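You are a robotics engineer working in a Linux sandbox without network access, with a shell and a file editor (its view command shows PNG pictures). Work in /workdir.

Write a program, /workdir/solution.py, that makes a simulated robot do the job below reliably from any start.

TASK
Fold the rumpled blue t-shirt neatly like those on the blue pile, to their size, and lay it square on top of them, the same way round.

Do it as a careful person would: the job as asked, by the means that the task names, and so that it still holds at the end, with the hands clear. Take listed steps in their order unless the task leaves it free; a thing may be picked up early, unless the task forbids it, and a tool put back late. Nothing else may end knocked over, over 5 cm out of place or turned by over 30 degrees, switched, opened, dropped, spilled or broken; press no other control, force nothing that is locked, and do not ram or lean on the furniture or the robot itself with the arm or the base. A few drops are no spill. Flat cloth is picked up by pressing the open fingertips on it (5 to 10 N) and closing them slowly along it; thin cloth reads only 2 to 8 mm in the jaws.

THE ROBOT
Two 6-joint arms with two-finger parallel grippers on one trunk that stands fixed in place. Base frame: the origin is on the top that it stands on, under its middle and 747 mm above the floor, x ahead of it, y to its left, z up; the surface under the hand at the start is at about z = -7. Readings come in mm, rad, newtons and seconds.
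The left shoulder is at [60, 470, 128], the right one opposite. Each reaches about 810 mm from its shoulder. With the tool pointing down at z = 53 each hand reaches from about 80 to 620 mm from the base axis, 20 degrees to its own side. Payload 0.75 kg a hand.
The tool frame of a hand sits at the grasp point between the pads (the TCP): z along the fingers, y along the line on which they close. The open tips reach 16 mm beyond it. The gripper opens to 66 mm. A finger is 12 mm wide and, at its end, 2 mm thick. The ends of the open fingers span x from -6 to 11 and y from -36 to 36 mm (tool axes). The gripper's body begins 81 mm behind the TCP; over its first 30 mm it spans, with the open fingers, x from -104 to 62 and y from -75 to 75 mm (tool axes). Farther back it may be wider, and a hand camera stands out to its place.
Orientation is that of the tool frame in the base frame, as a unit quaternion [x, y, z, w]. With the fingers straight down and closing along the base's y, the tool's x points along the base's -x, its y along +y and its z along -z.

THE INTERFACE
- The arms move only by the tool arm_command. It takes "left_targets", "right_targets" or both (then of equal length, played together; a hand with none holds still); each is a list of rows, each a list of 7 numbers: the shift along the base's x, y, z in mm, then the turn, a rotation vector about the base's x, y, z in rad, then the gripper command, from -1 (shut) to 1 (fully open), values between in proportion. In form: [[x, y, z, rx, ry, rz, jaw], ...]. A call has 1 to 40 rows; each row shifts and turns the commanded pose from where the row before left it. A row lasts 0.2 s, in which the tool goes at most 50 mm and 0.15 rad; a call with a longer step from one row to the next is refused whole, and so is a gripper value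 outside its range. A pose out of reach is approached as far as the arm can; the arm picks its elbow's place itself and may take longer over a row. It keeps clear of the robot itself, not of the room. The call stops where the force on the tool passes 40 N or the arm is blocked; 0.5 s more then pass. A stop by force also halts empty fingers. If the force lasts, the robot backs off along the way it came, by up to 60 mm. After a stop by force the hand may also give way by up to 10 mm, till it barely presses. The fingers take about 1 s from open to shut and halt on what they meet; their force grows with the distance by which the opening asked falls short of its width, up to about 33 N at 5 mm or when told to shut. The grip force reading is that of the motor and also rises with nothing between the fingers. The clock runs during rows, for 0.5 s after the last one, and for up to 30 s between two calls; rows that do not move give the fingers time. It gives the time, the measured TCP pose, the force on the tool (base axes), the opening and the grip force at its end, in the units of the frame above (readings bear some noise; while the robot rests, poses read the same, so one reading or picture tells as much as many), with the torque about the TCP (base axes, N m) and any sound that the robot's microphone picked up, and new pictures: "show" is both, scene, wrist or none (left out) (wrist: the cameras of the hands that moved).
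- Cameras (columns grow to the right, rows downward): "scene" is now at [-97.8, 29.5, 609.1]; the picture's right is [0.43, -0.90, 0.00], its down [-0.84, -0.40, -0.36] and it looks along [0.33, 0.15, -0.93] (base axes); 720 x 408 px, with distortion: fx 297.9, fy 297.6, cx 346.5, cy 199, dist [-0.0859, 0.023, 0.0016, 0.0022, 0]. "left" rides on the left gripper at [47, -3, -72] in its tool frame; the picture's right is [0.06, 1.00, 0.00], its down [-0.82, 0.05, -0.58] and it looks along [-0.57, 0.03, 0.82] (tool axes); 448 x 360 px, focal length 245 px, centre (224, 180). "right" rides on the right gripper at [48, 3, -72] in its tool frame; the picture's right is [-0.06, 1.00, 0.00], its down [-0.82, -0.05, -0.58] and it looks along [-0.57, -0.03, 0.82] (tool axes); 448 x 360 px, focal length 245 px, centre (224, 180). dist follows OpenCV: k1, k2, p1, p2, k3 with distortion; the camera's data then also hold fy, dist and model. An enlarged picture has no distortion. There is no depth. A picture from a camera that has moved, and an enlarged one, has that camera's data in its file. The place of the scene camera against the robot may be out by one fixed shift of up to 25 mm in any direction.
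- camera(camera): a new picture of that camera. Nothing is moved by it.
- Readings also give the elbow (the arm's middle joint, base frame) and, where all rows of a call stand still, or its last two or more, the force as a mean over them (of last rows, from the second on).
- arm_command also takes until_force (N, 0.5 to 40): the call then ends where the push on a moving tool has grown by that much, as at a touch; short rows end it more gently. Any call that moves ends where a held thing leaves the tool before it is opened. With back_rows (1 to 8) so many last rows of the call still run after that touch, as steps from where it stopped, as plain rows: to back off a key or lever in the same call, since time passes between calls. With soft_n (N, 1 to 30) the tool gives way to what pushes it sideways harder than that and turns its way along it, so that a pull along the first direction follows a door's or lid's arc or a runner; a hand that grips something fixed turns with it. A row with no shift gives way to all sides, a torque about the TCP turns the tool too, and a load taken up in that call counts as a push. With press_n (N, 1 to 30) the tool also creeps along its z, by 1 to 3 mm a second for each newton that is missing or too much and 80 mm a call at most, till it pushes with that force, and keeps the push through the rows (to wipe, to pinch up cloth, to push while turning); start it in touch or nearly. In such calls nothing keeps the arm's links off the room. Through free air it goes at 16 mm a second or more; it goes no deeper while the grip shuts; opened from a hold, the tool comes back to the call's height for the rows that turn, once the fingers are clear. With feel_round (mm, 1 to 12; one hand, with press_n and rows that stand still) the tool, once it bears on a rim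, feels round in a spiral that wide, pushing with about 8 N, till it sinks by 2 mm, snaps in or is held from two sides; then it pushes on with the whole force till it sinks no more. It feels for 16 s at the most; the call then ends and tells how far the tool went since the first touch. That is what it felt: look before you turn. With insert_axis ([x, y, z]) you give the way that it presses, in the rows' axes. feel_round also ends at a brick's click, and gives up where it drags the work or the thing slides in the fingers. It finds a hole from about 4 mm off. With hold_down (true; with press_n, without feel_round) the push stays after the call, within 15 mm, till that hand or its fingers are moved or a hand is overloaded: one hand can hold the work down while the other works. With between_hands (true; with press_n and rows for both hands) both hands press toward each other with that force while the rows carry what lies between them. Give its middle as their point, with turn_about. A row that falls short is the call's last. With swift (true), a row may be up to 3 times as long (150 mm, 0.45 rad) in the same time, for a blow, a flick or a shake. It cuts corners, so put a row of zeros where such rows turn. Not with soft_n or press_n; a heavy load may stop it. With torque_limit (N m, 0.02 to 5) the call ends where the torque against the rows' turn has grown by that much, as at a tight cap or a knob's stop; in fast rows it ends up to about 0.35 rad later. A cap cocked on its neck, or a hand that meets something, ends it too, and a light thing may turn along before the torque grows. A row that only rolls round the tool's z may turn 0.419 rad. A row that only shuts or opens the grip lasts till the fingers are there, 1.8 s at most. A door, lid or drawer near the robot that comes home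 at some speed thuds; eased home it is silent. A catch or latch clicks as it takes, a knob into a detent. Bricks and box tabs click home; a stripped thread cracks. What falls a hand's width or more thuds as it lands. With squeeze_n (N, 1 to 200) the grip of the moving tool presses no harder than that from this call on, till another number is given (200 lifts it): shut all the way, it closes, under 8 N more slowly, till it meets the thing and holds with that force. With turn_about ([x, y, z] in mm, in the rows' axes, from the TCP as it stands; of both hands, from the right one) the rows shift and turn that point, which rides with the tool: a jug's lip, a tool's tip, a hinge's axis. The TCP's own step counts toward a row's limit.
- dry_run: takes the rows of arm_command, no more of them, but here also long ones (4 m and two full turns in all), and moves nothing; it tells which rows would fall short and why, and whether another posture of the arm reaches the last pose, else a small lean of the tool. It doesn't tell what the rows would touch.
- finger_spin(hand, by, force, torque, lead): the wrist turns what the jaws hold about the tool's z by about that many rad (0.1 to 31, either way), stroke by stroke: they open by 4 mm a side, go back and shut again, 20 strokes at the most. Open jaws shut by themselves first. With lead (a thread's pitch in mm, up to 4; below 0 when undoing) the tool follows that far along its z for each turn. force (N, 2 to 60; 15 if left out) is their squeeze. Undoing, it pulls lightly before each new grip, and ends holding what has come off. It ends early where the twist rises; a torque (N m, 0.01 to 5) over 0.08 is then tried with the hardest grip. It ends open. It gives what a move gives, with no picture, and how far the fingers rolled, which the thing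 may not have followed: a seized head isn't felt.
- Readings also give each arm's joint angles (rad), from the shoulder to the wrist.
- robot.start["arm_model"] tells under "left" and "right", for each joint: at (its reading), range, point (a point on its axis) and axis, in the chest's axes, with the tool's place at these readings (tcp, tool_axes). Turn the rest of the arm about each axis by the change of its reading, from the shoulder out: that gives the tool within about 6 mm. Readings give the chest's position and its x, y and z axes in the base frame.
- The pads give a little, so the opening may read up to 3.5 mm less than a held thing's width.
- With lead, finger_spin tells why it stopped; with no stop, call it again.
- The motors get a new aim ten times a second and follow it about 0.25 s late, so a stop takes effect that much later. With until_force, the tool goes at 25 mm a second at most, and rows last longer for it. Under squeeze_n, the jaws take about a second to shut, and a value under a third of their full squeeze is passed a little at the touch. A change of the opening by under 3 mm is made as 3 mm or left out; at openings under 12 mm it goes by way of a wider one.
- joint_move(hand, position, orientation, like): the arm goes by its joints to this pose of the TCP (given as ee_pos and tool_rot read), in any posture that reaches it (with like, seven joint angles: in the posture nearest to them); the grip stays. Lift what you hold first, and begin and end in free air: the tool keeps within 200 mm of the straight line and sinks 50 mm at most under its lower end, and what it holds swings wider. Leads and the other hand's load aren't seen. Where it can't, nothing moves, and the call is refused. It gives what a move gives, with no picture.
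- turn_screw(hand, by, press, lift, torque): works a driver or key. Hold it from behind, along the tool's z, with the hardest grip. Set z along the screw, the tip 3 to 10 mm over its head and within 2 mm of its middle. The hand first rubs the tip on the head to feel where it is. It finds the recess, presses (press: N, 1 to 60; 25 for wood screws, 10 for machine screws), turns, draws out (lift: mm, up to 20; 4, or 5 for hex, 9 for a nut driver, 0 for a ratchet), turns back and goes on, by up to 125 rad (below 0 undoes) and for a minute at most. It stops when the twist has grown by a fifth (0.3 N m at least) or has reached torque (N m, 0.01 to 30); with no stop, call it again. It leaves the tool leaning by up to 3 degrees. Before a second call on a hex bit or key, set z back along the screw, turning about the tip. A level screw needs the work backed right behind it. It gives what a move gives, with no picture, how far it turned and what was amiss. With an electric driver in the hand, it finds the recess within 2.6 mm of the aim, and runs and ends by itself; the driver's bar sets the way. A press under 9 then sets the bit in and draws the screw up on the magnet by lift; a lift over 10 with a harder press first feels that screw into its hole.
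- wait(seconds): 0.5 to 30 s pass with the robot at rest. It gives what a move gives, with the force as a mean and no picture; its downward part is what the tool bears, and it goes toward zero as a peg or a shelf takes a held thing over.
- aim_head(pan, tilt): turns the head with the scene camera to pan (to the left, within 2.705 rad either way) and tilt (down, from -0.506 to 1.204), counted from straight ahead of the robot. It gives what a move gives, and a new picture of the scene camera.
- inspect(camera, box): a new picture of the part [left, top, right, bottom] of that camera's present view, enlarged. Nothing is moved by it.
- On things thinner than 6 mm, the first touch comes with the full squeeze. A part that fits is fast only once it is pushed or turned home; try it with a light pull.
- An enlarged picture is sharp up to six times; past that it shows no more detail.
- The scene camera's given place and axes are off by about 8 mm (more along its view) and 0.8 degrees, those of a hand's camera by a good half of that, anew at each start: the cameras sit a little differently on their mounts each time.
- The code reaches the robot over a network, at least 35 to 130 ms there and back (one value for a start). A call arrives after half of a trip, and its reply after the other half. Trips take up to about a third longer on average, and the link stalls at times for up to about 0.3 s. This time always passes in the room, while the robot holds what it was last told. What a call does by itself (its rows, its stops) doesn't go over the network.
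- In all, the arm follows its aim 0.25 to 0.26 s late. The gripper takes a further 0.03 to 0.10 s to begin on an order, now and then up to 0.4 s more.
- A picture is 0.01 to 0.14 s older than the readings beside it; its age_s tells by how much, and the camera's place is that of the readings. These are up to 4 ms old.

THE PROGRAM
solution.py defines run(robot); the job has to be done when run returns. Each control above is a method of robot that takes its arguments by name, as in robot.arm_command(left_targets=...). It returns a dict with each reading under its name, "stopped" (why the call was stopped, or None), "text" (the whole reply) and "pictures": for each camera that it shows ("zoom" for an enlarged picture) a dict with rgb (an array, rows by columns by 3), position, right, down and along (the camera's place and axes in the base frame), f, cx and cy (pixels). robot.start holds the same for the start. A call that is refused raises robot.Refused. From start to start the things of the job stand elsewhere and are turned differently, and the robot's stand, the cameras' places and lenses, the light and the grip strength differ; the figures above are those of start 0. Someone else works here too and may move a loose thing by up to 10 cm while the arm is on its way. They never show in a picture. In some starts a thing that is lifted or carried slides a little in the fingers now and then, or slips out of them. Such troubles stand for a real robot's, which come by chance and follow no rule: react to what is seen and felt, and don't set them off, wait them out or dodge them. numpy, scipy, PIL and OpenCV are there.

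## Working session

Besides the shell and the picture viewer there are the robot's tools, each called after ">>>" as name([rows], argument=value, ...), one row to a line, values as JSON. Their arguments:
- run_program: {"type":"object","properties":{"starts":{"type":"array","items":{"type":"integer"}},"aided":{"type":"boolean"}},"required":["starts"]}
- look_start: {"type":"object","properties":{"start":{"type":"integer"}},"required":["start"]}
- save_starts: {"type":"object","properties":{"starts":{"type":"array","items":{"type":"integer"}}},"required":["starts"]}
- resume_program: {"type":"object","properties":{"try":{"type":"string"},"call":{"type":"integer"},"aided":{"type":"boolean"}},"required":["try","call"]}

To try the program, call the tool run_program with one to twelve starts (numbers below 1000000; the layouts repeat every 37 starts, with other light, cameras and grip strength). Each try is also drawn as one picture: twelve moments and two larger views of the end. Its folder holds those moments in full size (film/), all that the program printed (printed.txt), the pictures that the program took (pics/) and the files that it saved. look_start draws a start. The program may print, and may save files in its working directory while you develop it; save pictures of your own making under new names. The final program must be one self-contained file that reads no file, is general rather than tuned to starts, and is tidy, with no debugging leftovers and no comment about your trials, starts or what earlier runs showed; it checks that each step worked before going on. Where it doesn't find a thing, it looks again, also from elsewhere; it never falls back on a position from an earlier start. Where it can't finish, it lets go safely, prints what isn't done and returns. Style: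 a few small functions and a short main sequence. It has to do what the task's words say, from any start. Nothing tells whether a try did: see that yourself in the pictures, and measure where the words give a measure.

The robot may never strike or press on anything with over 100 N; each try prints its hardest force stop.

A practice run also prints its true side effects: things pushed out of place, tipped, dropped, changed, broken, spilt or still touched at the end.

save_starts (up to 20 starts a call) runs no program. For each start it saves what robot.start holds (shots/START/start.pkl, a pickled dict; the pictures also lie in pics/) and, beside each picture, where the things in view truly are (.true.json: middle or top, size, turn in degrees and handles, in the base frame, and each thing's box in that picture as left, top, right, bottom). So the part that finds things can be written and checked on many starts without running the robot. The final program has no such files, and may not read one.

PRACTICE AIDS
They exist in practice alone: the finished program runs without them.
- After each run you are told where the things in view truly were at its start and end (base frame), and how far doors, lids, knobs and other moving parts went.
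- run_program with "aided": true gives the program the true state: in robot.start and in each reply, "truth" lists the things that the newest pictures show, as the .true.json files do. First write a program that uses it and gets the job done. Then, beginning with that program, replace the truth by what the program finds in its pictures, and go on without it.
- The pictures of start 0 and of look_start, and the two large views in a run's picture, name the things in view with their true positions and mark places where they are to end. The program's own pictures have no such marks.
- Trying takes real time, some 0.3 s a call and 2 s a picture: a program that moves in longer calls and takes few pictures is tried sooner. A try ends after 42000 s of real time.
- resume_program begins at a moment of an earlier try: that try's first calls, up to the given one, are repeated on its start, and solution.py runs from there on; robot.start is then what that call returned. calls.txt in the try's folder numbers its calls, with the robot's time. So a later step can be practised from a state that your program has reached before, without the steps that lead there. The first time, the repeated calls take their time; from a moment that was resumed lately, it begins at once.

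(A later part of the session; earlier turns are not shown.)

```bash
cd /workdir; ls; ls dev | head -80; cat dev/b.sh; sh dev/b.sh '076_*' | cut -c1-220 | head -300
```

```text
dev
pics
runs
shots
solution.py
src
start0
tmp
al.py
b.sh
brief.py
c.sh
cal.py
ch.py
cmp.py
crop.py
e10.py
e11.py
e12.py
e13.py
e14.py
e2.py
e3.py
e4.py
e5.py
e6.py
e7.py
e8.py
e9.py
edges.py
em.py
embl.py
end.py
fake.py
fake2.py
fe.py
fin.py
fin0.py
final_v25.py
final_v26.py
fit.py
flare.py
hang.py
j1.py
j2.py
j3.py
j4.py
j5.py
j6.py
j7.py
j8.py
last.py
lat.py
lat2.py
layouts.json
layouts.pkl
layouts.py
letter.py
lg.py
lg.sh
lib0.py
lib1.py
ln.py
mk.py
mkj.py
nips.py
nk.py
off.py
packs.py
pairs.py
pat.py
peeks.py
pf.py
place.py
q0.py
q1.py
q2.py
q3.py
rect.py
rep.py
res.py
seq.py
show.py
sight.py
sil0.py
sil1.py
sil2.py
sil3.py
python3 dev/brief.py "$@" | sed 's/ mid\/top [0-9. ]*#/ #/g; s/\]\]n-\?[0-9]*/]]/g; s/the shirt //g; s/the folded shirt //g; s/ out 0.0//; s/\[ *-\?[0-9]* \+-\?[0-9]* \+-\?[0-9]*\] emblem/e/g; s/ \[ *-\?[0-9]* \+-\?[0-9]*\] c / c /g' | cut -c1-800
076:447 E266 .88F .93T .92T .89x .92x .95x .94x PM149 press.touch.grip [-1 2 -3 0] PM151 press.touch.grip [0 2 3 0] .95x .96x .92x .94x #263 t523 SETBACK does not lie open;
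076:462 E254 .89x .95x .88x .91x .97x #166 t285 SETBACK the fingers did not catch the cloth; .86x .89x .91x .91x #317 t551 SETBACK does not lie open;
076:463 E338 .93F .96T .97T .97 [169 424 0.89] [171 223 0.89] [[-2,6],[-2,8]] [[-2,7],[-1,5]] [[0,6],[0,7]] [[0,7],[0,7]] e 0.9 c [-14,17] neck [96,17] #153 t304 DONE;
076:499 E254 .89x .92x .91x .97x .94x .93x .96x .87x .96x .89x #283 t552 SETBACK does not lie open;
076:500 E286 .96x .76x .93x .84x STOP#139 stopped in row 4 (left hand): .79x .82x .95x PM220 pinch.press.move [-1 -6 0 -2] .93x .95x .97x #308 t555 SETBACK does not lie open;
076:521 E266 .89x .95x .93x .93x .94x .9x .97x .95x .94x .94x #291 t548 SETBACK does not lie open;
076:537 E286 .93F .95T .94T .94 [168 424 0.85] PM107 fold_half.move [ 0 -4 0 -1] [182 216 0.89] PM137 stack.let_go.grip [-1 0 -3 0] PM138 stack.let_go [0 0 3 0] [[-7,-27],[-8,-11]] [[-3,-25],[-4,-9]] e 0.86 c [-21,5] nec
076:558 E266 .9F .91T .91x #86 t155 SETBACK the fingers did not catch the cloth; .89x .85x STOP#172 stopped in row 7 (left hand): #172 t318 SETBACK slipped out of the fingers; .92x STOP#206 stopped in row 10 (right hand)
076:573 E250 .98x .94x STOP#60 stopped in row 11 (right hand) #84 t142 SETBACK the fingers did not catch the cloth; PM88 pick_up.clear.move [ 0 -6 0 -2] .95x .93x #167 t298 SETBACK the fingers did not catch the cloth; .7
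076:595 E266 .92F .94T .95T .94 STOP#76 stopped in row 14 (left hand): 260 434 0.8 #79 t167 SETBACK an arm did not get to its place; .83x .97x .94F .67x PM185 open_out.lay_out.move [-1 -4 0 -2] .92x .86x #245 t472 SETBAC
076:610 E254 .86x STOP#38 stopped in row 8 (left hand): #46 t85 SETBACK an arm did not get to its place; .88x .86F .85x .87x .9x .66x .91x #268 t502 SETBACK does not lie open;
```

```bash
cd /workdir; wc src/*.py; diff -u <(cat dev/v26/*.py) <(cat src/*.py)
```

```text
  216  1265  9366 src/a_vision.py
  324  2164 17214 src/b_rig.py
  104   701  5781 src/c_survey.py
   47   350  2816 src/c_z_pattern.py
  218  1467  9983 src/d_unfold.py
  261  1799 13788 src/e_fold.py
   24    79   800 src/z_main.py
 1194  7825 59748 total
--- /dev/fd/63	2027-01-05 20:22:56.087199220 +0000
+++ /dev/fd/62	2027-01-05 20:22:56.087199220 +0000
@@ -307,8 +307,8 @@
         return -angle([1, self.edge[1]]) * np.clip((560 - self.edge[0]) / 80, 0, 1)
 
     def limit(self, strict, lenient):
-        """A limit for judging the work, which is eased as time runs out."""
-        return np.interp(self.now["time"], [0.5 * PATIENCE, 0.7 * PATIENCE], [strict, lenient])
+        """A limit for judging the work. It is eased as time runs out, and sooner on a table too shallow to be safe."""
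+        return np.interp(self.now["time"] / PATIENCE + 0.5 * (self.edge[0] < 290), [0.5, 0.7], [strict, lenient])
 
     # -- looking
 
@@ -507,11 +507,13 @@
         self.move({h: (self.tip(h) + [0, 0, 50] - self.rot(h).apply([0, 0, 45]), self.heading(h)) for h in hands}, step=30)
 
     def park(self, hands=HANDS):
-        """Move up and out of the camera's way; an arm that is stuck at its limits goes by its joints."""
+        """Move up and out of the camera's way; an arm that is stuck draws back to its side and goes by its joints."""
         try:
             self.move({h: (np.maximum(self.tip(h), [-np.inf, -np.inf, 150]), self.heading(h)) for h in hands},
                       {h: (PARKED[h], -45 * OUT[h]) for h in hands})
         except Setback:
+            with suppress(Setback):
+                self.shift({h: [0, 0.2 * (PARKED[h][1] - self.tip(h)[1]), 5] for h in hands})
             for name in map(self.name, hands):
                 self.now.update(self.robot.joint_move(hand=name, position=PARKED[name], orientation=[0, 1, 0, 0],
                                                       like=[0, -0.3, 0, 1.8, 0, 1.7, 0]))
@@ -529,7 +531,8 @@
         self.pitch, self.leeway = {L: 0, R: 0}, 0
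         holder = next((h for h in HANDS if self.holds(h)), None)
         if holder:
-            self.withdraw([OTHER[holder]])
+            with suppress(self.robot.Refused):
+                self.withdraw([OTHER[holder]])
             x, y, _ = self.tip(holder)
             with suppress(Setback):
                 self.move({holder: ([max(x, 170), min(y, 200), 420], self.heading(holder))},
@@ -723,7 +726,8 @@
             place = nip(rig, hand, tip, outward)
         except Setback:
             continue
-        if rig.room(tip) > 20 and length(GRID[rig.pile.shadow] - tip).min() > 30:
+        free = length(at_height(tip, 0) - rig.tip(OTHER[hand])) > 120
+        if free and rig.room(tip) > 20 and length(GRID[rig.pile.shadow] - tip).min() > 30:
             return rig.pinch({hand: place}, EDGE)
     raise Lost("no tip of the shirt is within reach")
 
@@ -735,7 +739,7 @@
     """
     here = rig.tip(hand)
     if hand == R:
-        start, way = [np.clip(rig.edge[0] - 160, 170, 240), min(rig.pile.side - 70, 60)], -90
+        start, way = [np.clip(rig.edge[0] - 160, 150, 240), min(rig.pile.side - 70, 60)], -90
     else:
         start, way = [min(rig.edge[0] - 200, 170), -90], np.interp(rig.pile.side, [60, 200], [15, 55])
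 
@@ -746,7 +750,8 @@
              stage(80, 450), stage(0, 520))
     rig.grip([hand], 0, 4)
     if hand == R:
-        rig.move(stage(0, 470), stage(140, 350), stage(270, 230), {R: ([240, start[1] - 480, 25], 90)}, step=32)
+        end = [min(start[0] + 65, 240), start[1] - 480, 25]
+        rig.move(stage(0, 470), stage(140, 350), stage(270, 230), {R: (end, 90)}, step=32)
         take_tip(rig, L, way + 180)
         return rig.span() + 20
     for short in (0, 140):
@@ -763,7 +768,8 @@
     away = rig.away()
     y = turned(rig.pile.middle, -away)[1] - rig.pile.width / 2
     y = min(y + 45, 180) if hang == DOUBLED else min(y - 75, 60)
-    last = min(np.clip(320, rig.edge[0] - 16, rig.edge[0] + 15), 430 if hang == DOUBLED else 378 + 0.3 * y)
+    last = np.clip(280 if hang == CREASED else 320, rig.edge[0] - 16, rig.edge[0] + 15)
+    last = min(last, 430 if hang == DOUBLED else 378 + 0.3 * y)
     wound = 115 * (hang == CORNERED)  # the left hand turns along with the corner that it holds
 
     def stage(xs, z, lean=0):
@@ -794,6 +800,13 @@
                  range(0, 360, 3) if hang == DOUBLED else range(150, 220, 3))
 
 
+def draw_back(rig):
+    """Bring what is held beyond the table's edge back onto the table, so that it stays there when let go."""
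+    back = np.clip(2 * (325 - rig.edge[0]), 0, 60) * unit(rig.away() + 180)
+    if back.any():
+        rig.follow([{h: (rig.tip(h) + [*part * back, z], rig.rot(h)) for h in HANDS} for part, z in ((0.4, 65), (1, 12))], 25)
+
+
 def grip_at(rig, shirt, hand, point):
     """The place for a pinch at a point of the pattern, which has to lie flat and bare."""
     place, turn, misfit = shirt.find(point)
@@ -882,6 +895,8 @@
         if face_down and shirt.match > rig.limit(0.93, 0.89):
             return rig.withdraw()
         hold = next_hold(rig, shirt, 0.85 + 0.02 * turns)
+        if hold is None or hang != CREASED:
+            draw_back(rig)
         if hold is None:
             span, hang, face_down, turns = change_hold(rig, shirt, changes), DOUBLED, False, 0
         else:
@@ -962,7 +977,10 @@
 
 
 def fold_side(rig):
-    """Fold the near side in, by its sleeve and its corner of the hem, to the width of the pile."""
+    """Fold the near side in, by its sleeve and its corner of the hem, to the width of the pile.
+
+    First the shirt is drawn back from the table's edge; where the pole is in the way, by lifting that side.
+    """
     shirt = Folded(rig, 8)
     tips = np.array([shirt.edge[np.argmax(shirt.edge @ [-1, 1])] - [0, 16],
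                      shirt.edge[np.argmax(shirt.edge @ [-1, -0.4])] + [4, 2]])
@@ -971,12 +989,14 @@
     droop = np.clip(tips[1, 1] - (shirt.right + NECK[1] - SLEEVE[1] - 5), 0, 25)
     grips[R] = grips[R][0] - shirt.place(0, droop), grips[R][1] + 0.4 * droop
     widths = rig.pile.width - np.array([30, 16])  # it widens when it is stroked flat
-    back = np.clip(28 - rig.room(shirt.place(shirt.far, -100)), 0, 30)
+    cramped = tips[0, 0] < 90
+    back = np.clip(min(rig.edge[0] - 245, 28) - rig.room(shirt.place(shirt.far, -100)), 0, 55 if cramped else 30)
     ways = 2 * ([shirt.sides(y)[1] - x for x, y in tips] - widths) - [35, 38]
 
     def stage(part):
-        return carried(grips, np.outer(part * ways - back, unit(shirt.turn)),
-                       rig.table + 14 + (15 + 0.3 * ways) * np.sin(np.pi * part), 30 * part, shirt.turn + 180)
+        shifts = np.outer(part * ways - back * (part if cramped else 1), unit(shirt.turn))
+        heights = np.maximum((15 + 0.3 * ways) * np.sin(np.pi * part), cramped * 2 * back * (1 - part ** 2))
+        return carried(grips, shifts, rig.table + 14 + heights, 30 * part, shirt.turn + 180)
     rig.move(stage(0), step=15)
     rig.move(*map(stage, np.linspace(0.2, 1, 5)), step=25)
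     now = Folded(rig, 8)
@@ -1169,5 +1189,6 @@
     try:
         rig.clear()
     except (Setback, robot.Refused) as trouble:
-        print(f"The hands could not be cleared: {trouble}.")
+        rig.grip(HANDS, 26)
+        print(f"The hands have let go, but could not be moved clear: {trouble}.")
     print("Not done: the shirt does not lie neatly folded on the pile.")
```

```bash
cd /workdir; sh dev/b.sh '076_*' | grep -E '537|558|573|595'; cat src/b_rig.py src/c_survey.py
```

```text
076:537 E286 .93F .95T .94T .94 [168 424 0.85] PM107 fold_half.move [ 0 -4 0 -1] [182 216 0.89] PM137 stack.let_go.grip [-1 0 -3 0] PM138 stack.let_go [0 0 3 0] [[-7,-27],[-8,-11]] [[-3,-25],[-4,-9]] e 0.86 c [-21,5] neck [86,4] #158 t287 SETBACK is off the pile; .93x .91x .97x e 0.94 [ -7 -34] out 0.0 c [-21,5] neck [86,4] #269 t495 SETBACK an arm did not get to its place;
076:558 E266 .9F .91T .91x #86 t155 SETBACK the fingers did not catch the cloth; .89x .85x STOP#172 stopped in row 7 (left hand): #172 t318 SETBACK slipped out of the fingers; .92x STOP#206 stopped in row 10 (right hand) STOP#212 stopped in row 7 (right hand): .87x .85x STOP#283 stopped in row 1 (left hand): #304 t553 SETBACK an arm did not get to its place;
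076:573 E250 .98x .94x STOP#60 stopped in row 11 (right hand) #84 t142 SETBACK the fingers did not catch the cloth; PM88 pick_up.clear.move [ 0 -6 0 -2] .95x .93x #167 t298 SETBACK the fingers did not catch the cloth; .79x .92x #227 t417 SETBACK a place to be pinched is out of reach;
076:595 E266 .92F .94T .95T .94 STOP#76 stopped in row 14 (left hand): 260 434 0.8 #79 t167 SETBACK an arm did not get to its place; .83x .97x .94F .67x PM185 open_out.lay_out.move [-1 -4 0 -2] .92x .86x #245 t472 SETBACK an arm did not get to its place;


# ---------------------------------------------------------------- the robot

# Balls (x, y, z from the fingertips in tool axes; radius) that enclose the body of a gripper.
BODY = np.array([[-87, 0, -126, 35], [0, 45, -116, 32], [0, -45, -116, 32], [45, 0, -96, 22],
                 [0, 28, -62, 19], [0, -28, -62, 19], [0, 0, -166, 40], [0, 0, -216, 40]], float)
POLE = np.array([-0.27, 0, 0.96])  # the head's pole leans back from the origin

# Kinds of pinch: for each try the opening, the lean, the added depth and the least gap that the cloth has to leave.
INSIDE = (47, 0, 0, 2.95), (56, 8, 4, 2.95), (56, -8, 18, 0.15), (56, 0, 32, 0.15)
EDGE = (40, 3, 0, 0.15), (48, 12, 8, 0.15), (48, 2, 26, 0.15), (56, 9, 34, 0.15)
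ALL_LAYERS = (66, 7, 0, 4.8), (66, 7, 15, 4.8), (66, 7, 26, 4.8)


def bearing(hand, point):
    """The direction of a point from the hand's shoulder."""
    return angle(point[:2] - SHOULDER[hand][:2])


def off_column(points, top):
    return length(np.maximum(points - top, [-np.inf, -np.inf, 0]))


def off_pole(points):
    """Distance from the head's pole and from the turret at its foot."""
    return np.minimum(length(points - (points @ POLE)[..., None] * POLE) - 48, off_column(points, [0, 0, 60]) - 58)


def off_plates(point):
    """Distance of a place on the table from the plates, which the arms keep their fingers away from."""
    return length(np.maximum([point[0] - PLATE[0], PLATE[1] - abs(point[1])], 0))


def arm_faults(hand, tip, heading, turns, longest):
    """By how much an arm would pass each of its limits, for several orientations of its hand."""
    across, along = turns.apply([0, 1, 0]), turns.apply([0, 0, 1])
    wrist = tip - SHOULDER[hand] + BODY[-1, 2] * along
    reach, out, ahead = length(wrist), length(wrist[:, :2]), bearing(hand, tip)
    slope = np.arctan2(out, wrist[:, 2]) + np.arccos(np.clip(reach / 600 - 6 / reach, -1, 1))
    forearm = np.c_[wrist[:, :2] * (np.sin(slope) / out)[:, None], np.cos(slope)]
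    bend, hinge = np.arccos(np.clip((forearm * along).sum(1), -1, 1)), np.cross(forearm, along)
    twist = np.degrees(np.arctan2((np.cross(hinge, across) * along).sum(1), (hinge * across).sum(1)))
    twist = wrap(ahead - heading) + wrap(twist - ahead + heading)
    clearance = off_pole((SHOULDER[hand] + wrist)[:, None] - forearm[:, None] * np.c_[0:180:30]).min(1)
    return [reach - longest, 100 - wrist[:, :2] @ unit(ahead), 200 * (bend - 2.1), 400 * (0.3 - bend),
            400 * (along[:, 2] - forearm[:, 2] + 0.34 - 0.8 * bend), np.abs(twist) - 170, 38 - clearance]


class Rig:
    """The robot and what it knows of the room, in the work frame."""

    def __init__(self, robot):
        self.robot, self.now = robot, dict(robot.start)
        self.mirror = np.ones(3)
        self.opening, self.pitch = {L: 40, R: 40}, {L: 0, R: 0}
        self.leeway = 0  # how far a hand that pulls may be from where it is told to be
        self.error = np.zeros(6)
        self.blue = 0.33
        self.table, self.edge, self.pile = -4.0, (1000.0, 0.0), None
        self.pan, self.scene = None, None

    def name(self, hand):
        return hand if self.mirror[1] > 0 else HANDS[hand == L]

    def read(self, hand, what):
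        return np.array(self.now[f"{self.name(hand)}_{what}"], float)

    def rot(self, hand):
        return Rotation.from_quat(self.read(hand, "tool_rot") * np.r_[self.mirror * self.mirror[1], 1])

    def tip(self, hand):
        return self.read(hand, "ee_pos") * self.mirror + self.rot(hand).apply(TIP)

    def heading(self, hand):
        return wrap(angle(self.rot(hand).apply([0, 1, 0])) - 90)

    def span(self):
        return length(self.tip(L) - self.tip(R))

    def holds(self, hand):
        return self.opening[hand] == 0 and 0.15 < self.read(hand, "finger_gap") < 25

    def room(self, point):
        """Distance of a point from the table's far edge."""
        point = np.asarray(point)
        return self.edge[0] + self.edge[1] * point[..., 1] - point[..., 0]

    def away(self):
        """The direction for laying out: square to the far edge where that is near."""
        return -angle([1, self.edge[1]]) * np.clip((560 - self.edge[0]) / 80, 0, 1)

    def limit(self, strict, lenient):
        """A limit for judging the work. It is eased as time runs out, and sooner on a table too shallow to be safe."""
        return np.interp(self.now["time"] / PATIENCE + 0.5 * (self.edge[0] < 290), [0.5, 0.7], [strict, lenient])

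    # -- looking

    def camera(self, picture):
        cam = {k: np.asarray(picture[k], float) for k in ("position", "right", "down", "along", "f", "cx", "cy")}
        dist = picture.get("dist")
        cam.update(rgb=picture["rgb"], fy=picture.get("fy", cam["f"]),
                   dist=np.zeros(5) if dist is None else np.array(dist, float))
        cam = remounted(cam, self.error)
        return dict(cam, **{k: cam[k] * self.mirror for k in ("position", "right", "down", "along")})

    def aim(self, pan):
        self.now.update(self.robot.aim_head(pan=pan, tilt=1.15))
        self.pan, self.scene = pan, self.now["pictures"]["scene"]
        return self.camera(self.scene)

    def look(self, points):
        """An enlarged picture of the scene camera that takes in the points."""
        if self.pan:
            self.aim(0.0)
        pixels = project(self.camera(self.scene), points).reshape(-1, 2)
        size = self.scene["rgb"].shape[1::-1]
        box = [*np.maximum(pixels.min(0), 0), *np.minimum(pixels.max(0), size)]
        return self.camera(self.robot.inspect(camera="scene", box=[int(v) for v in box])["pictures"]["zoom"])

    def search(self, first):
        """Pictures to search in turn: the given one, then new ones with the head turned to either side."""
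        yield first
        yield from map(self.aim, (0.5, -0.5))

    # -- planning

    def options(self, hand, tip, heading, roll=0, pitch=0, strict=False):
        """Orientations of a hand, their costs and the places of the gripper's balls, the best first.

        The hand closes across its heading, pitches along it and rolls about it (fingers to its left).
        """
        pitches, rolls = (a.ravel() for a in np.meshgrid(np.r_[-72:91:3], roll if strict else np.r_[-70:71:5]))
        turns = Rotation.from_euler("ZXY", np.c_[np.full(len(rolls), heading), rolls, -pitches], degrees=True) * DOWN
        tip = np.asarray(tip, float)
        balls = tip + np.einsum("nij,kj->nki", turns.as_matrix(), BODY[:, :3])
        gaps = [balls[..., 2] - 5, off_pole(balls) - self.leeway, off_column(balls, SHOULDER[hand]) - 100]
        if self.edge[0] > 540:
            gaps.append(self.room(balls) - 10)
        if self.pile is not None:
            gaps.append(np.hypot(self.pile.distance(balls[..., :2]), np.maximum(balls[..., 2] - self.pile.top, 0)) - 8)
        faults = [(BODY[:, 3] - gap).max(1) for gap in gaps] + arm_faults(hand, tip, heading, turns, 585 - 0.07 * tip[2])
        fault = np.max(faults, axis=0).clip(max(26 - off_pole(tip), 0))
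        costs = ((pitches - pitch - self.pitch[hand]) ** 2 + 3 * (rolls - roll) ** 2) / 40 + 30 * fault
        best = np.argsort(costs)[:150]
        return turns[best], costs[best], balls[best]

    def poses(self, stage):
        """The poses for a stage, which gives a place and a heading for each hand, with the hands apart."""
        turns, costs, balls = zip(*[self.options(h, *goal) for h, goal in stage.items()])
        best = [0] * len(stage)
        if len(stage) == 2 and length(balls[0][0, 0] - balls[1][0, 0]) < 400:
            gaps = length(balls[0][:, None, :, None] - balls[1][None, :, None]) - BODY[:, 3] - BODY[:, 3:]
            total = costs[0][:, None] + costs[1] + 30 * np.maximum(20 - gaps.min((2, 3)), 0)
            best = np.unravel_index(total.argmin(), total.shape)
        return {h: (np.asarray(stage[h][0], float), t[int(i)]) for h, t, i in zip(stage, turns, best)}

    def stance(self, hand, point, headings):
        """The heading nearest to one of the given ones in which a hand can pinch at a point."""
        found = []
        for off in range(-90, 90, 10):
            for heading in np.add(headings, off):
                twist = abs(wrap(heading - bearing(hand, point)))
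                cost = self.options(hand, [*point, self.table], heading, strict=True)[1][0]
                found.append((0.4 * cost + abs(off) + 0.1 * twist + 5 * max(twist - 140, 0), wrap(heading)))
        cost, heading = min(found)
        if cost > 250 or off_plates(point) < 22:
            raise Setback("a place to be pinched is out of reach")
        return heading

    # -- moving

    def play(self, rows, **options):
        jaws = {h: float(np.clip(self.opening[h] / 33 - 1, -1, 1)) for h in rows}
        flip = np.r_[self.mirror, self.mirror * self.mirror[1]]
        targets = {f"{self.name(h)}_targets": [[*map(float, flip * r), jaws[h]] for r in rows[h]] for h in rows}
        self.now.update(self.robot.arm_command(**targets, **options))

    def follow(self, poses, step=45, again=True):
        """Take the fingertips along straight lines through the poses, leaving out one that is beyond reach."""
        state = {h: (self.tip(h), self.rot(h)) for h in poses[0]}
        held = [h for h in state if self.holds(h)]
        rows = {h: [] for h in state}
        for pose in poses:
            legs = {h: (p - state[h][0], (r * state[h][1].inv()).as_rotvec()) for h, (p, r) in pose.items()}
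            count = int(max(max(length(v) / step, length(w) / 0.14) for v, w in legs.values())) + 1
            for h, (shift, turn) in legs.items():
                for _ in range(count):
                    p, r = state[h]
                    state[h] = p + shift / count, Rotation.from_rotvec(turn / count) * r
                    rows[h].append([*(shift / count + r.apply(TIP) - state[h][1].apply(TIP)), *(turn / count)])
        for i in range(0, len(rows[h]), 40):
            self.play({h: r[i:i + 40] for h, r in rows.items()})
            if not all(self.holds(h) for h in held) or held and "left the tool" in str(self.now["stopped"]):
                raise Setback("the shirt slipped out of the fingers")
            if self.now["stopped"]:
                break
        off = [max(length(self.tip(h) - pose[h][0]) for h in pose) for pose in poses]
        if off[-1] > 50:
            if not again:
                raise Setback("an arm did not get to its place")
            self.follow(poses[min(np.argmin(off) + 1, len(poses) - 1):], step, len(poses) > 1 and not self.now["stopped"])

    def move(self, *stages, **options):
        """Go through the stages, planning the hands' poses along the longer legs as well."""
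        def unwound(hand, place, heading, *_):
            return np.array([*place, bearing(hand, place) + wrap(heading - bearing(hand, place))])
        last, way = {h: unwound(h, self.tip(h), self.heading(h)) for h in stages[0]}, []
        for stage in stages:
            goals = {h: unwound(h, *goal) for h, goal in stage.items()}
            count = int(max(length((goals[h] - last[h]) / [170, 170, 170, 150]) for h in goals)) + 1
            for part in np.arange(1, count) / count:
                between = {h: last[h] + part * (goals[h] - last[h]) for h in goals}
                way.append({h: (v[:3], v[3], *stage[h][2:4]) for h, v in between.items()})
            way.append(stage)
            last = goals
        self.follow([self.poses(stage) for stage in way], **options)

    def settle(self, stage):
        """Go to a stage, and make up for what the soft joints fall short by."""
        poses = self.poses(stage)
        for _ in range(3):
            self.follow([poses], 15)
            if all(length((self.tip(h) - place)[:2]) < 6 for h, (place, _) in poses.items()):
                break

    def shift(self, shifts, **options):
        self.follow([{h: (self.tip(h) + v, self.rot(h)) for h, v in shifts.items()}], **options)

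    def grip(self, hands, opening, rows=1, **options):
        self.opening.update(dict.fromkeys(hands, opening))
        self.play({h: np.zeros((rows, 6)) for h in hands}, **options)

    def press(self, places, opening, force, level):
        """Set the fingertips down at a point, with a heading and a roll for each hand; gives the height they reach."""
        def above(z):
            return {h: ([*point, level + z], heading, roll, 0, True) for h, (point, heading, roll) in places.items()}
        self.opening.update(dict.fromkeys(places, opening))
        if any(length(self.tip(h) - goal[0]) > 60 for h, goal in above(45).items()):
            self.move(above(110), above(45))
        self.settle(above(10))
        return self.touch(places, opening, force)

    def touch(self, hands, opening, force):
        """Sink till the fingertips press on something."""
        still = 0
        for _ in range(12):
            before = np.array([self.tip(h)[2] for h in hands])
            self.grip(hands, opening, 5, press_n=force, insert_axis=[0, 0, -1])
            heights = np.array([self.tip(h)[2] for h in hands])
            still = still + 1 if max(before - heights) < 3 else 0
            if still > 1 or all(self.read(h, "force")[2] > force + (0 if still else 6) for h in hands):
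                return heights.min()
        raise Setback("the fingers found no surface")

    def ease(self, hands):
        """Take back a push that is so hard that the fingers would jam as they close."""
        for _ in range(2):
            pushes = {h: self.read(h, "force")[2] for h in hands}
            if max(pushes.values()) > 19:
                self.play({h: [[0, 0, np.clip((push - 14) / 4, 0, 4), 0, 0, 0]] for h, push in pushes.items()})

    def pinch(self, places, kind, level=None):
        """Pinch up the cloth at a point, with a heading and an inward direction for each hand.

        The fingers lean inward, so that both of them touch at an edge. Near its shoulder an arm is asked for
        less force, as the joints' friction adds more there. Gives the points and headings that held.
        """
        grips, empty = {}, places
        for opening, lean, deeper, least in kind:
            grips.update({h: (p + deeper * unit(inward), heading) for h, (p, heading, inward) in empty.items()})
            leaning = {h: (*grips[h], lean * unit(inward - heading)[1]) for h, (_, heading, inward) in empty.items()}
            force = np.interp(np.mean([length(grips[h][0] - SHOULDER[h][:2]) for h in empty]), [220, 300], [4, 8])
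            height = self.press(leaning, opening, float(force), self.table if level is None else level)
            self.ease(empty)
            self.grip(empty, 0)
            empty = {h: places[h] for h in places if not least < self.read(h, "finger_gap") < 25}
            if not empty:
                self.table += np.clip(height - 1 - self.table, -8, 4) / 2 * (level is None)
                self.shift(dict.fromkeys(places, [0, 0, 35]))
                return grips
            self.opening.update(dict.fromkeys(empty, 14))
            self.shift(dict.fromkeys(empty, [0, 0, 75]))
        raise Setback("the fingers did not catch the cloth")

    def release(self, hands, brush=None):
        """Let go and back off along the fingers, after brushing the pinched cloth over by a shift for each hand."""
        self.grip(hands, 26)
        if brush:
            self.shift(brush, step=15)
        self.move({h: (self.tip(h) + [0, 0, 50] - self.rot(h).apply([0, 0, 45]), self.heading(h)) for h in hands}, step=30)

    def park(self, hands=HANDS):
        """Move up and out of the camera's way; an arm that is stuck draws back to its side and goes by its joints."""
        try:
            self.move({h: (np.maximum(self.tip(h), [-np.inf, -np.inf, 150]), self.heading(h)) for h in hands},
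                      {h: (PARKED[h], -45 * OUT[h]) for h in hands})
        except Setback:
            with suppress(Setback):
                self.shift({h: [0, 0.2 * (PARKED[h][1] - self.tip(h)[1]), 5] for h in hands})
            for name in map(self.name, hands):
                self.now.update(self.robot.joint_move(hand=name, position=PARKED[name], orientation=[0, 1, 0, 0],
                                                      like=[0, -0.3, 0, 1.8, 0, 1.7, 0]))

    def withdraw(self, hands=HANDS):
        """Let go with the hands that are not parked yet, and park them."""
        hands = [h for h in hands if length(self.tip(h) - PARKED[h]) > 60]
        if hands:
            with suppress(Setback):
                self.release(hands)
            self.park(hands)

    def clear(self):
        """Set down what is held, in the middle of the table, and take the hands out of the way."""
        self.pitch, self.leeway = {L: 0, R: 0}, 0
        holder = next((h for h in HANDS if self.holds(h)), None)
        if holder:
            with suppress(self.robot.Refused):
                self.withdraw([OTHER[holder]])
            x, y, _ = self.tip(holder)
            with suppress(Setback):
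                self.move({holder: ([max(x, 170), min(y, 200), 420], self.heading(holder))},
                          *[{holder: ([min(self.edge[0] - 150, 220), -110, z], -72 * OUT[holder])} for z in (450, 50)])
        self.withdraw()


# ---------------------------------------------------------------- finding things

LETTERS = np.array([-77, 0])  # the lettering's place on a folded shirt, from its middle toward its collar


class Pile:
    """The pile of folded shirts: middle, size, height and the direction of the collars."""

    def __init__(self, rig, top):
        for cam in rig.search(rig.look(at_height([[x, y] for x in (-120, rig.edge[0]) for y in (0, 460)], top / 2))):
            views = [sample(cam, at_height(GRID, z)) for z in (rig.table + 5, top)]
            (self.shadow, _), (upper, spot) = [printed_blob(view, rig.blue) for view in views]
            if area(spot) > 1200:
                break
        else:
            raise Setback("the pile is not in sight")
        middle, size, turn = cv2.minAreaRect(outline(self.shadow & upper).astype(np.float32))
        turn += 90 * (size[0] < size[1])
        self.middle, self.width, self.length, self.top = np.array(middle), min(size) + 12, max(size) + 16, top
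        self.collar = wrap(turn + 180 * ((GRID[spot].mean(0) - middle) @ unit(turn) > 0))
        self.side = cv2.boxPoints((middle, (self.length, self.width), turn))[:, 1].min()
        white = self.local(GRID[lettering(views[1], rig.blue) > 0]) - LETTERS
        self.letters, self.emblem = white[(np.abs(white) < [24, 62]).all(1)], GRID[spot]
        self.bounds = ndimage.binary_dilation(upper, iterations=10) | (self.distance(GRID) < 22)

    def local(self, points):
        return turned(points - self.middle, -self.collar)

    def distance(self, points):
        return length(np.maximum(np.abs(self.local(points)) - [self.length / 2, self.width / 2], 0))

    def view(self, rig, thick):
        """Top view of what lies so thick on the pile."""
        z = self.top + thick
        return sample(rig.look(at_height(self.middle + 190 * unit(np.r_[0:360:45]).T, z)), at_height(GRID, z))

    def covered(self, rig):
        """Whether something lies on the pile."""
        offset = self.offset(rig, self.view(rig, 0))
        return offset is None or length(offset) > 5

    def offset(self, rig, view):
        """How the lettering in a view lies against that of the pile: toward the collar, across, and turned."""
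        votes = cv2.GaussianBlur(lettering(view, rig.blue), (0, 0), 1) - (self.distance(GRID) > 30)
        match, *place, turn = best_fit(votes, self.letters, self.collar + np.r_[-30:31:2])
        return np.r_[self.local(place) - LETTERS, turn - self.collar] if match > 0.15 else None

    def top_shirt(self, rig):
        """How the shirt on the pile lies: the shifts of its fold and of its collar, and what is wrong with it."""
        view = self.view(rig, 26)
        cloth, offset = (blueness(view) > rig.blue) & (self.distance(GRID) < 90), self.offset(rig, view)
        spot = emblem(view, cloth | (length(GRID - self.middle) < 80))
        if offset is None or spot.sum() < 0.3 * len(self.emblem):
            return np.zeros((2, 2)), ["does not show its print"]
        shift = turned(GRID[spot].mean(0) - self.emblem.mean(0), -self.collar)
        slant = 0.5 * (shift[1] - offset[1] + offset[2])
        away = np.sign(unit(self.collar)[0])  # only the side away from the camera stands out against the table
        ahead, across = self.local(GRID[cloth]).T
        rim = [np.percentile(away * across[np.abs(ahead - x) < 20], 98) - self.width / 2 for x in (-70, 50)]
        ends = np.array([offset[:2] + [0, 3 - 0.3 * slant], shift + [0, slant - 6]]) - [7 + 3 * away, 0]
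        ends[:, 1] = 0.55 * (ends[:, 1] + away * np.add(rim, [14, 0]))
        flatness = min(breadth(GRID[spot]) / breadth(self.emblem), spot.sum() / len(self.emblem) + 0.04)
        chest = ndimage.binary_erosion(cloth, iterations=3) & (np.abs(self.local(GRID) - shift - [20, 0]) < 65).all(-1)
        faults = {"is creased": flatness < rig.limit(0.87, 0.8),
                  "has a gaping collar": area(view[chest, 2] < 0.56 * np.median(view[chest, 2])) > rig.limit(600, 8000),
                  "sticks out": blobs(cloth & ~self.bounds, 200),
                  "is turned": abs(slant + (ends[1, 1] - ends[0, 1]) / 4) > rig.limit(12, 15),
                  "is off the pile": np.abs(ends).max() > rig.limit(16, 20)}
        return ends, [fault for fault, found in faults.items() if found]


def shirt_view(rig, thick=4):
    """Top view of the work area and the mask of the loose shirt in it."""
    window = [[x, y] for x in (-90, min(rig.edge[0] + 20, 520)) for y in (-440, 260)]
    for cam in rig.search(rig.look(at_height(window, 0))):
        view = sample(cam, at_height(GRID, rig.table + 4))
        cloth = np.minimum(blueness(view), blueness(sample(cam, at_height(GRID, rig.table + thick)))) > rig.blue
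        found = blobs(cloth & ~ndimage.binary_dilation(rig.pile.shadow, iterations=3), 4000)
        if found:
            return view, found[0]
    raise Lost("the shirt is not in sight")


def survey(rig):
    """Calibrate the camera, choose the work frame, and find the table and the pile."""
    rig.park()
    rig.mirror[1], rig.error = 1, np.zeros(6)
    rig.error = mounting_error(rig.aim(0.0))
    for cam in rig.search(rig.camera(rig.scene)):
        view = sample(cam, at_height(GRID, rig.table))
        rig.blue = 0.55 * np.median(np.r_[blueness(view)[blueness(view) > 0.33], 0.6])
        _, spot = printed_blob(view, rig.blue)
        if spot.any():
            break
    else:
        raise Setback("the pile is not in sight")
    rig.mirror[1] = np.sign(GRID[spot][:, 1].mean())
    rig.edge = far_edge(sample(rig.camera(rig.scene), at_height(GRID, rig.table)))
    pile = Pile(rig, rig.table + 60)
    top = rig.press({L: (pile.middle, bearing(L, pile.middle), 0)}, 20, 3, pile.top + 6)
    rig.park([L])
    rig.pile = Pile(rig, top)
```

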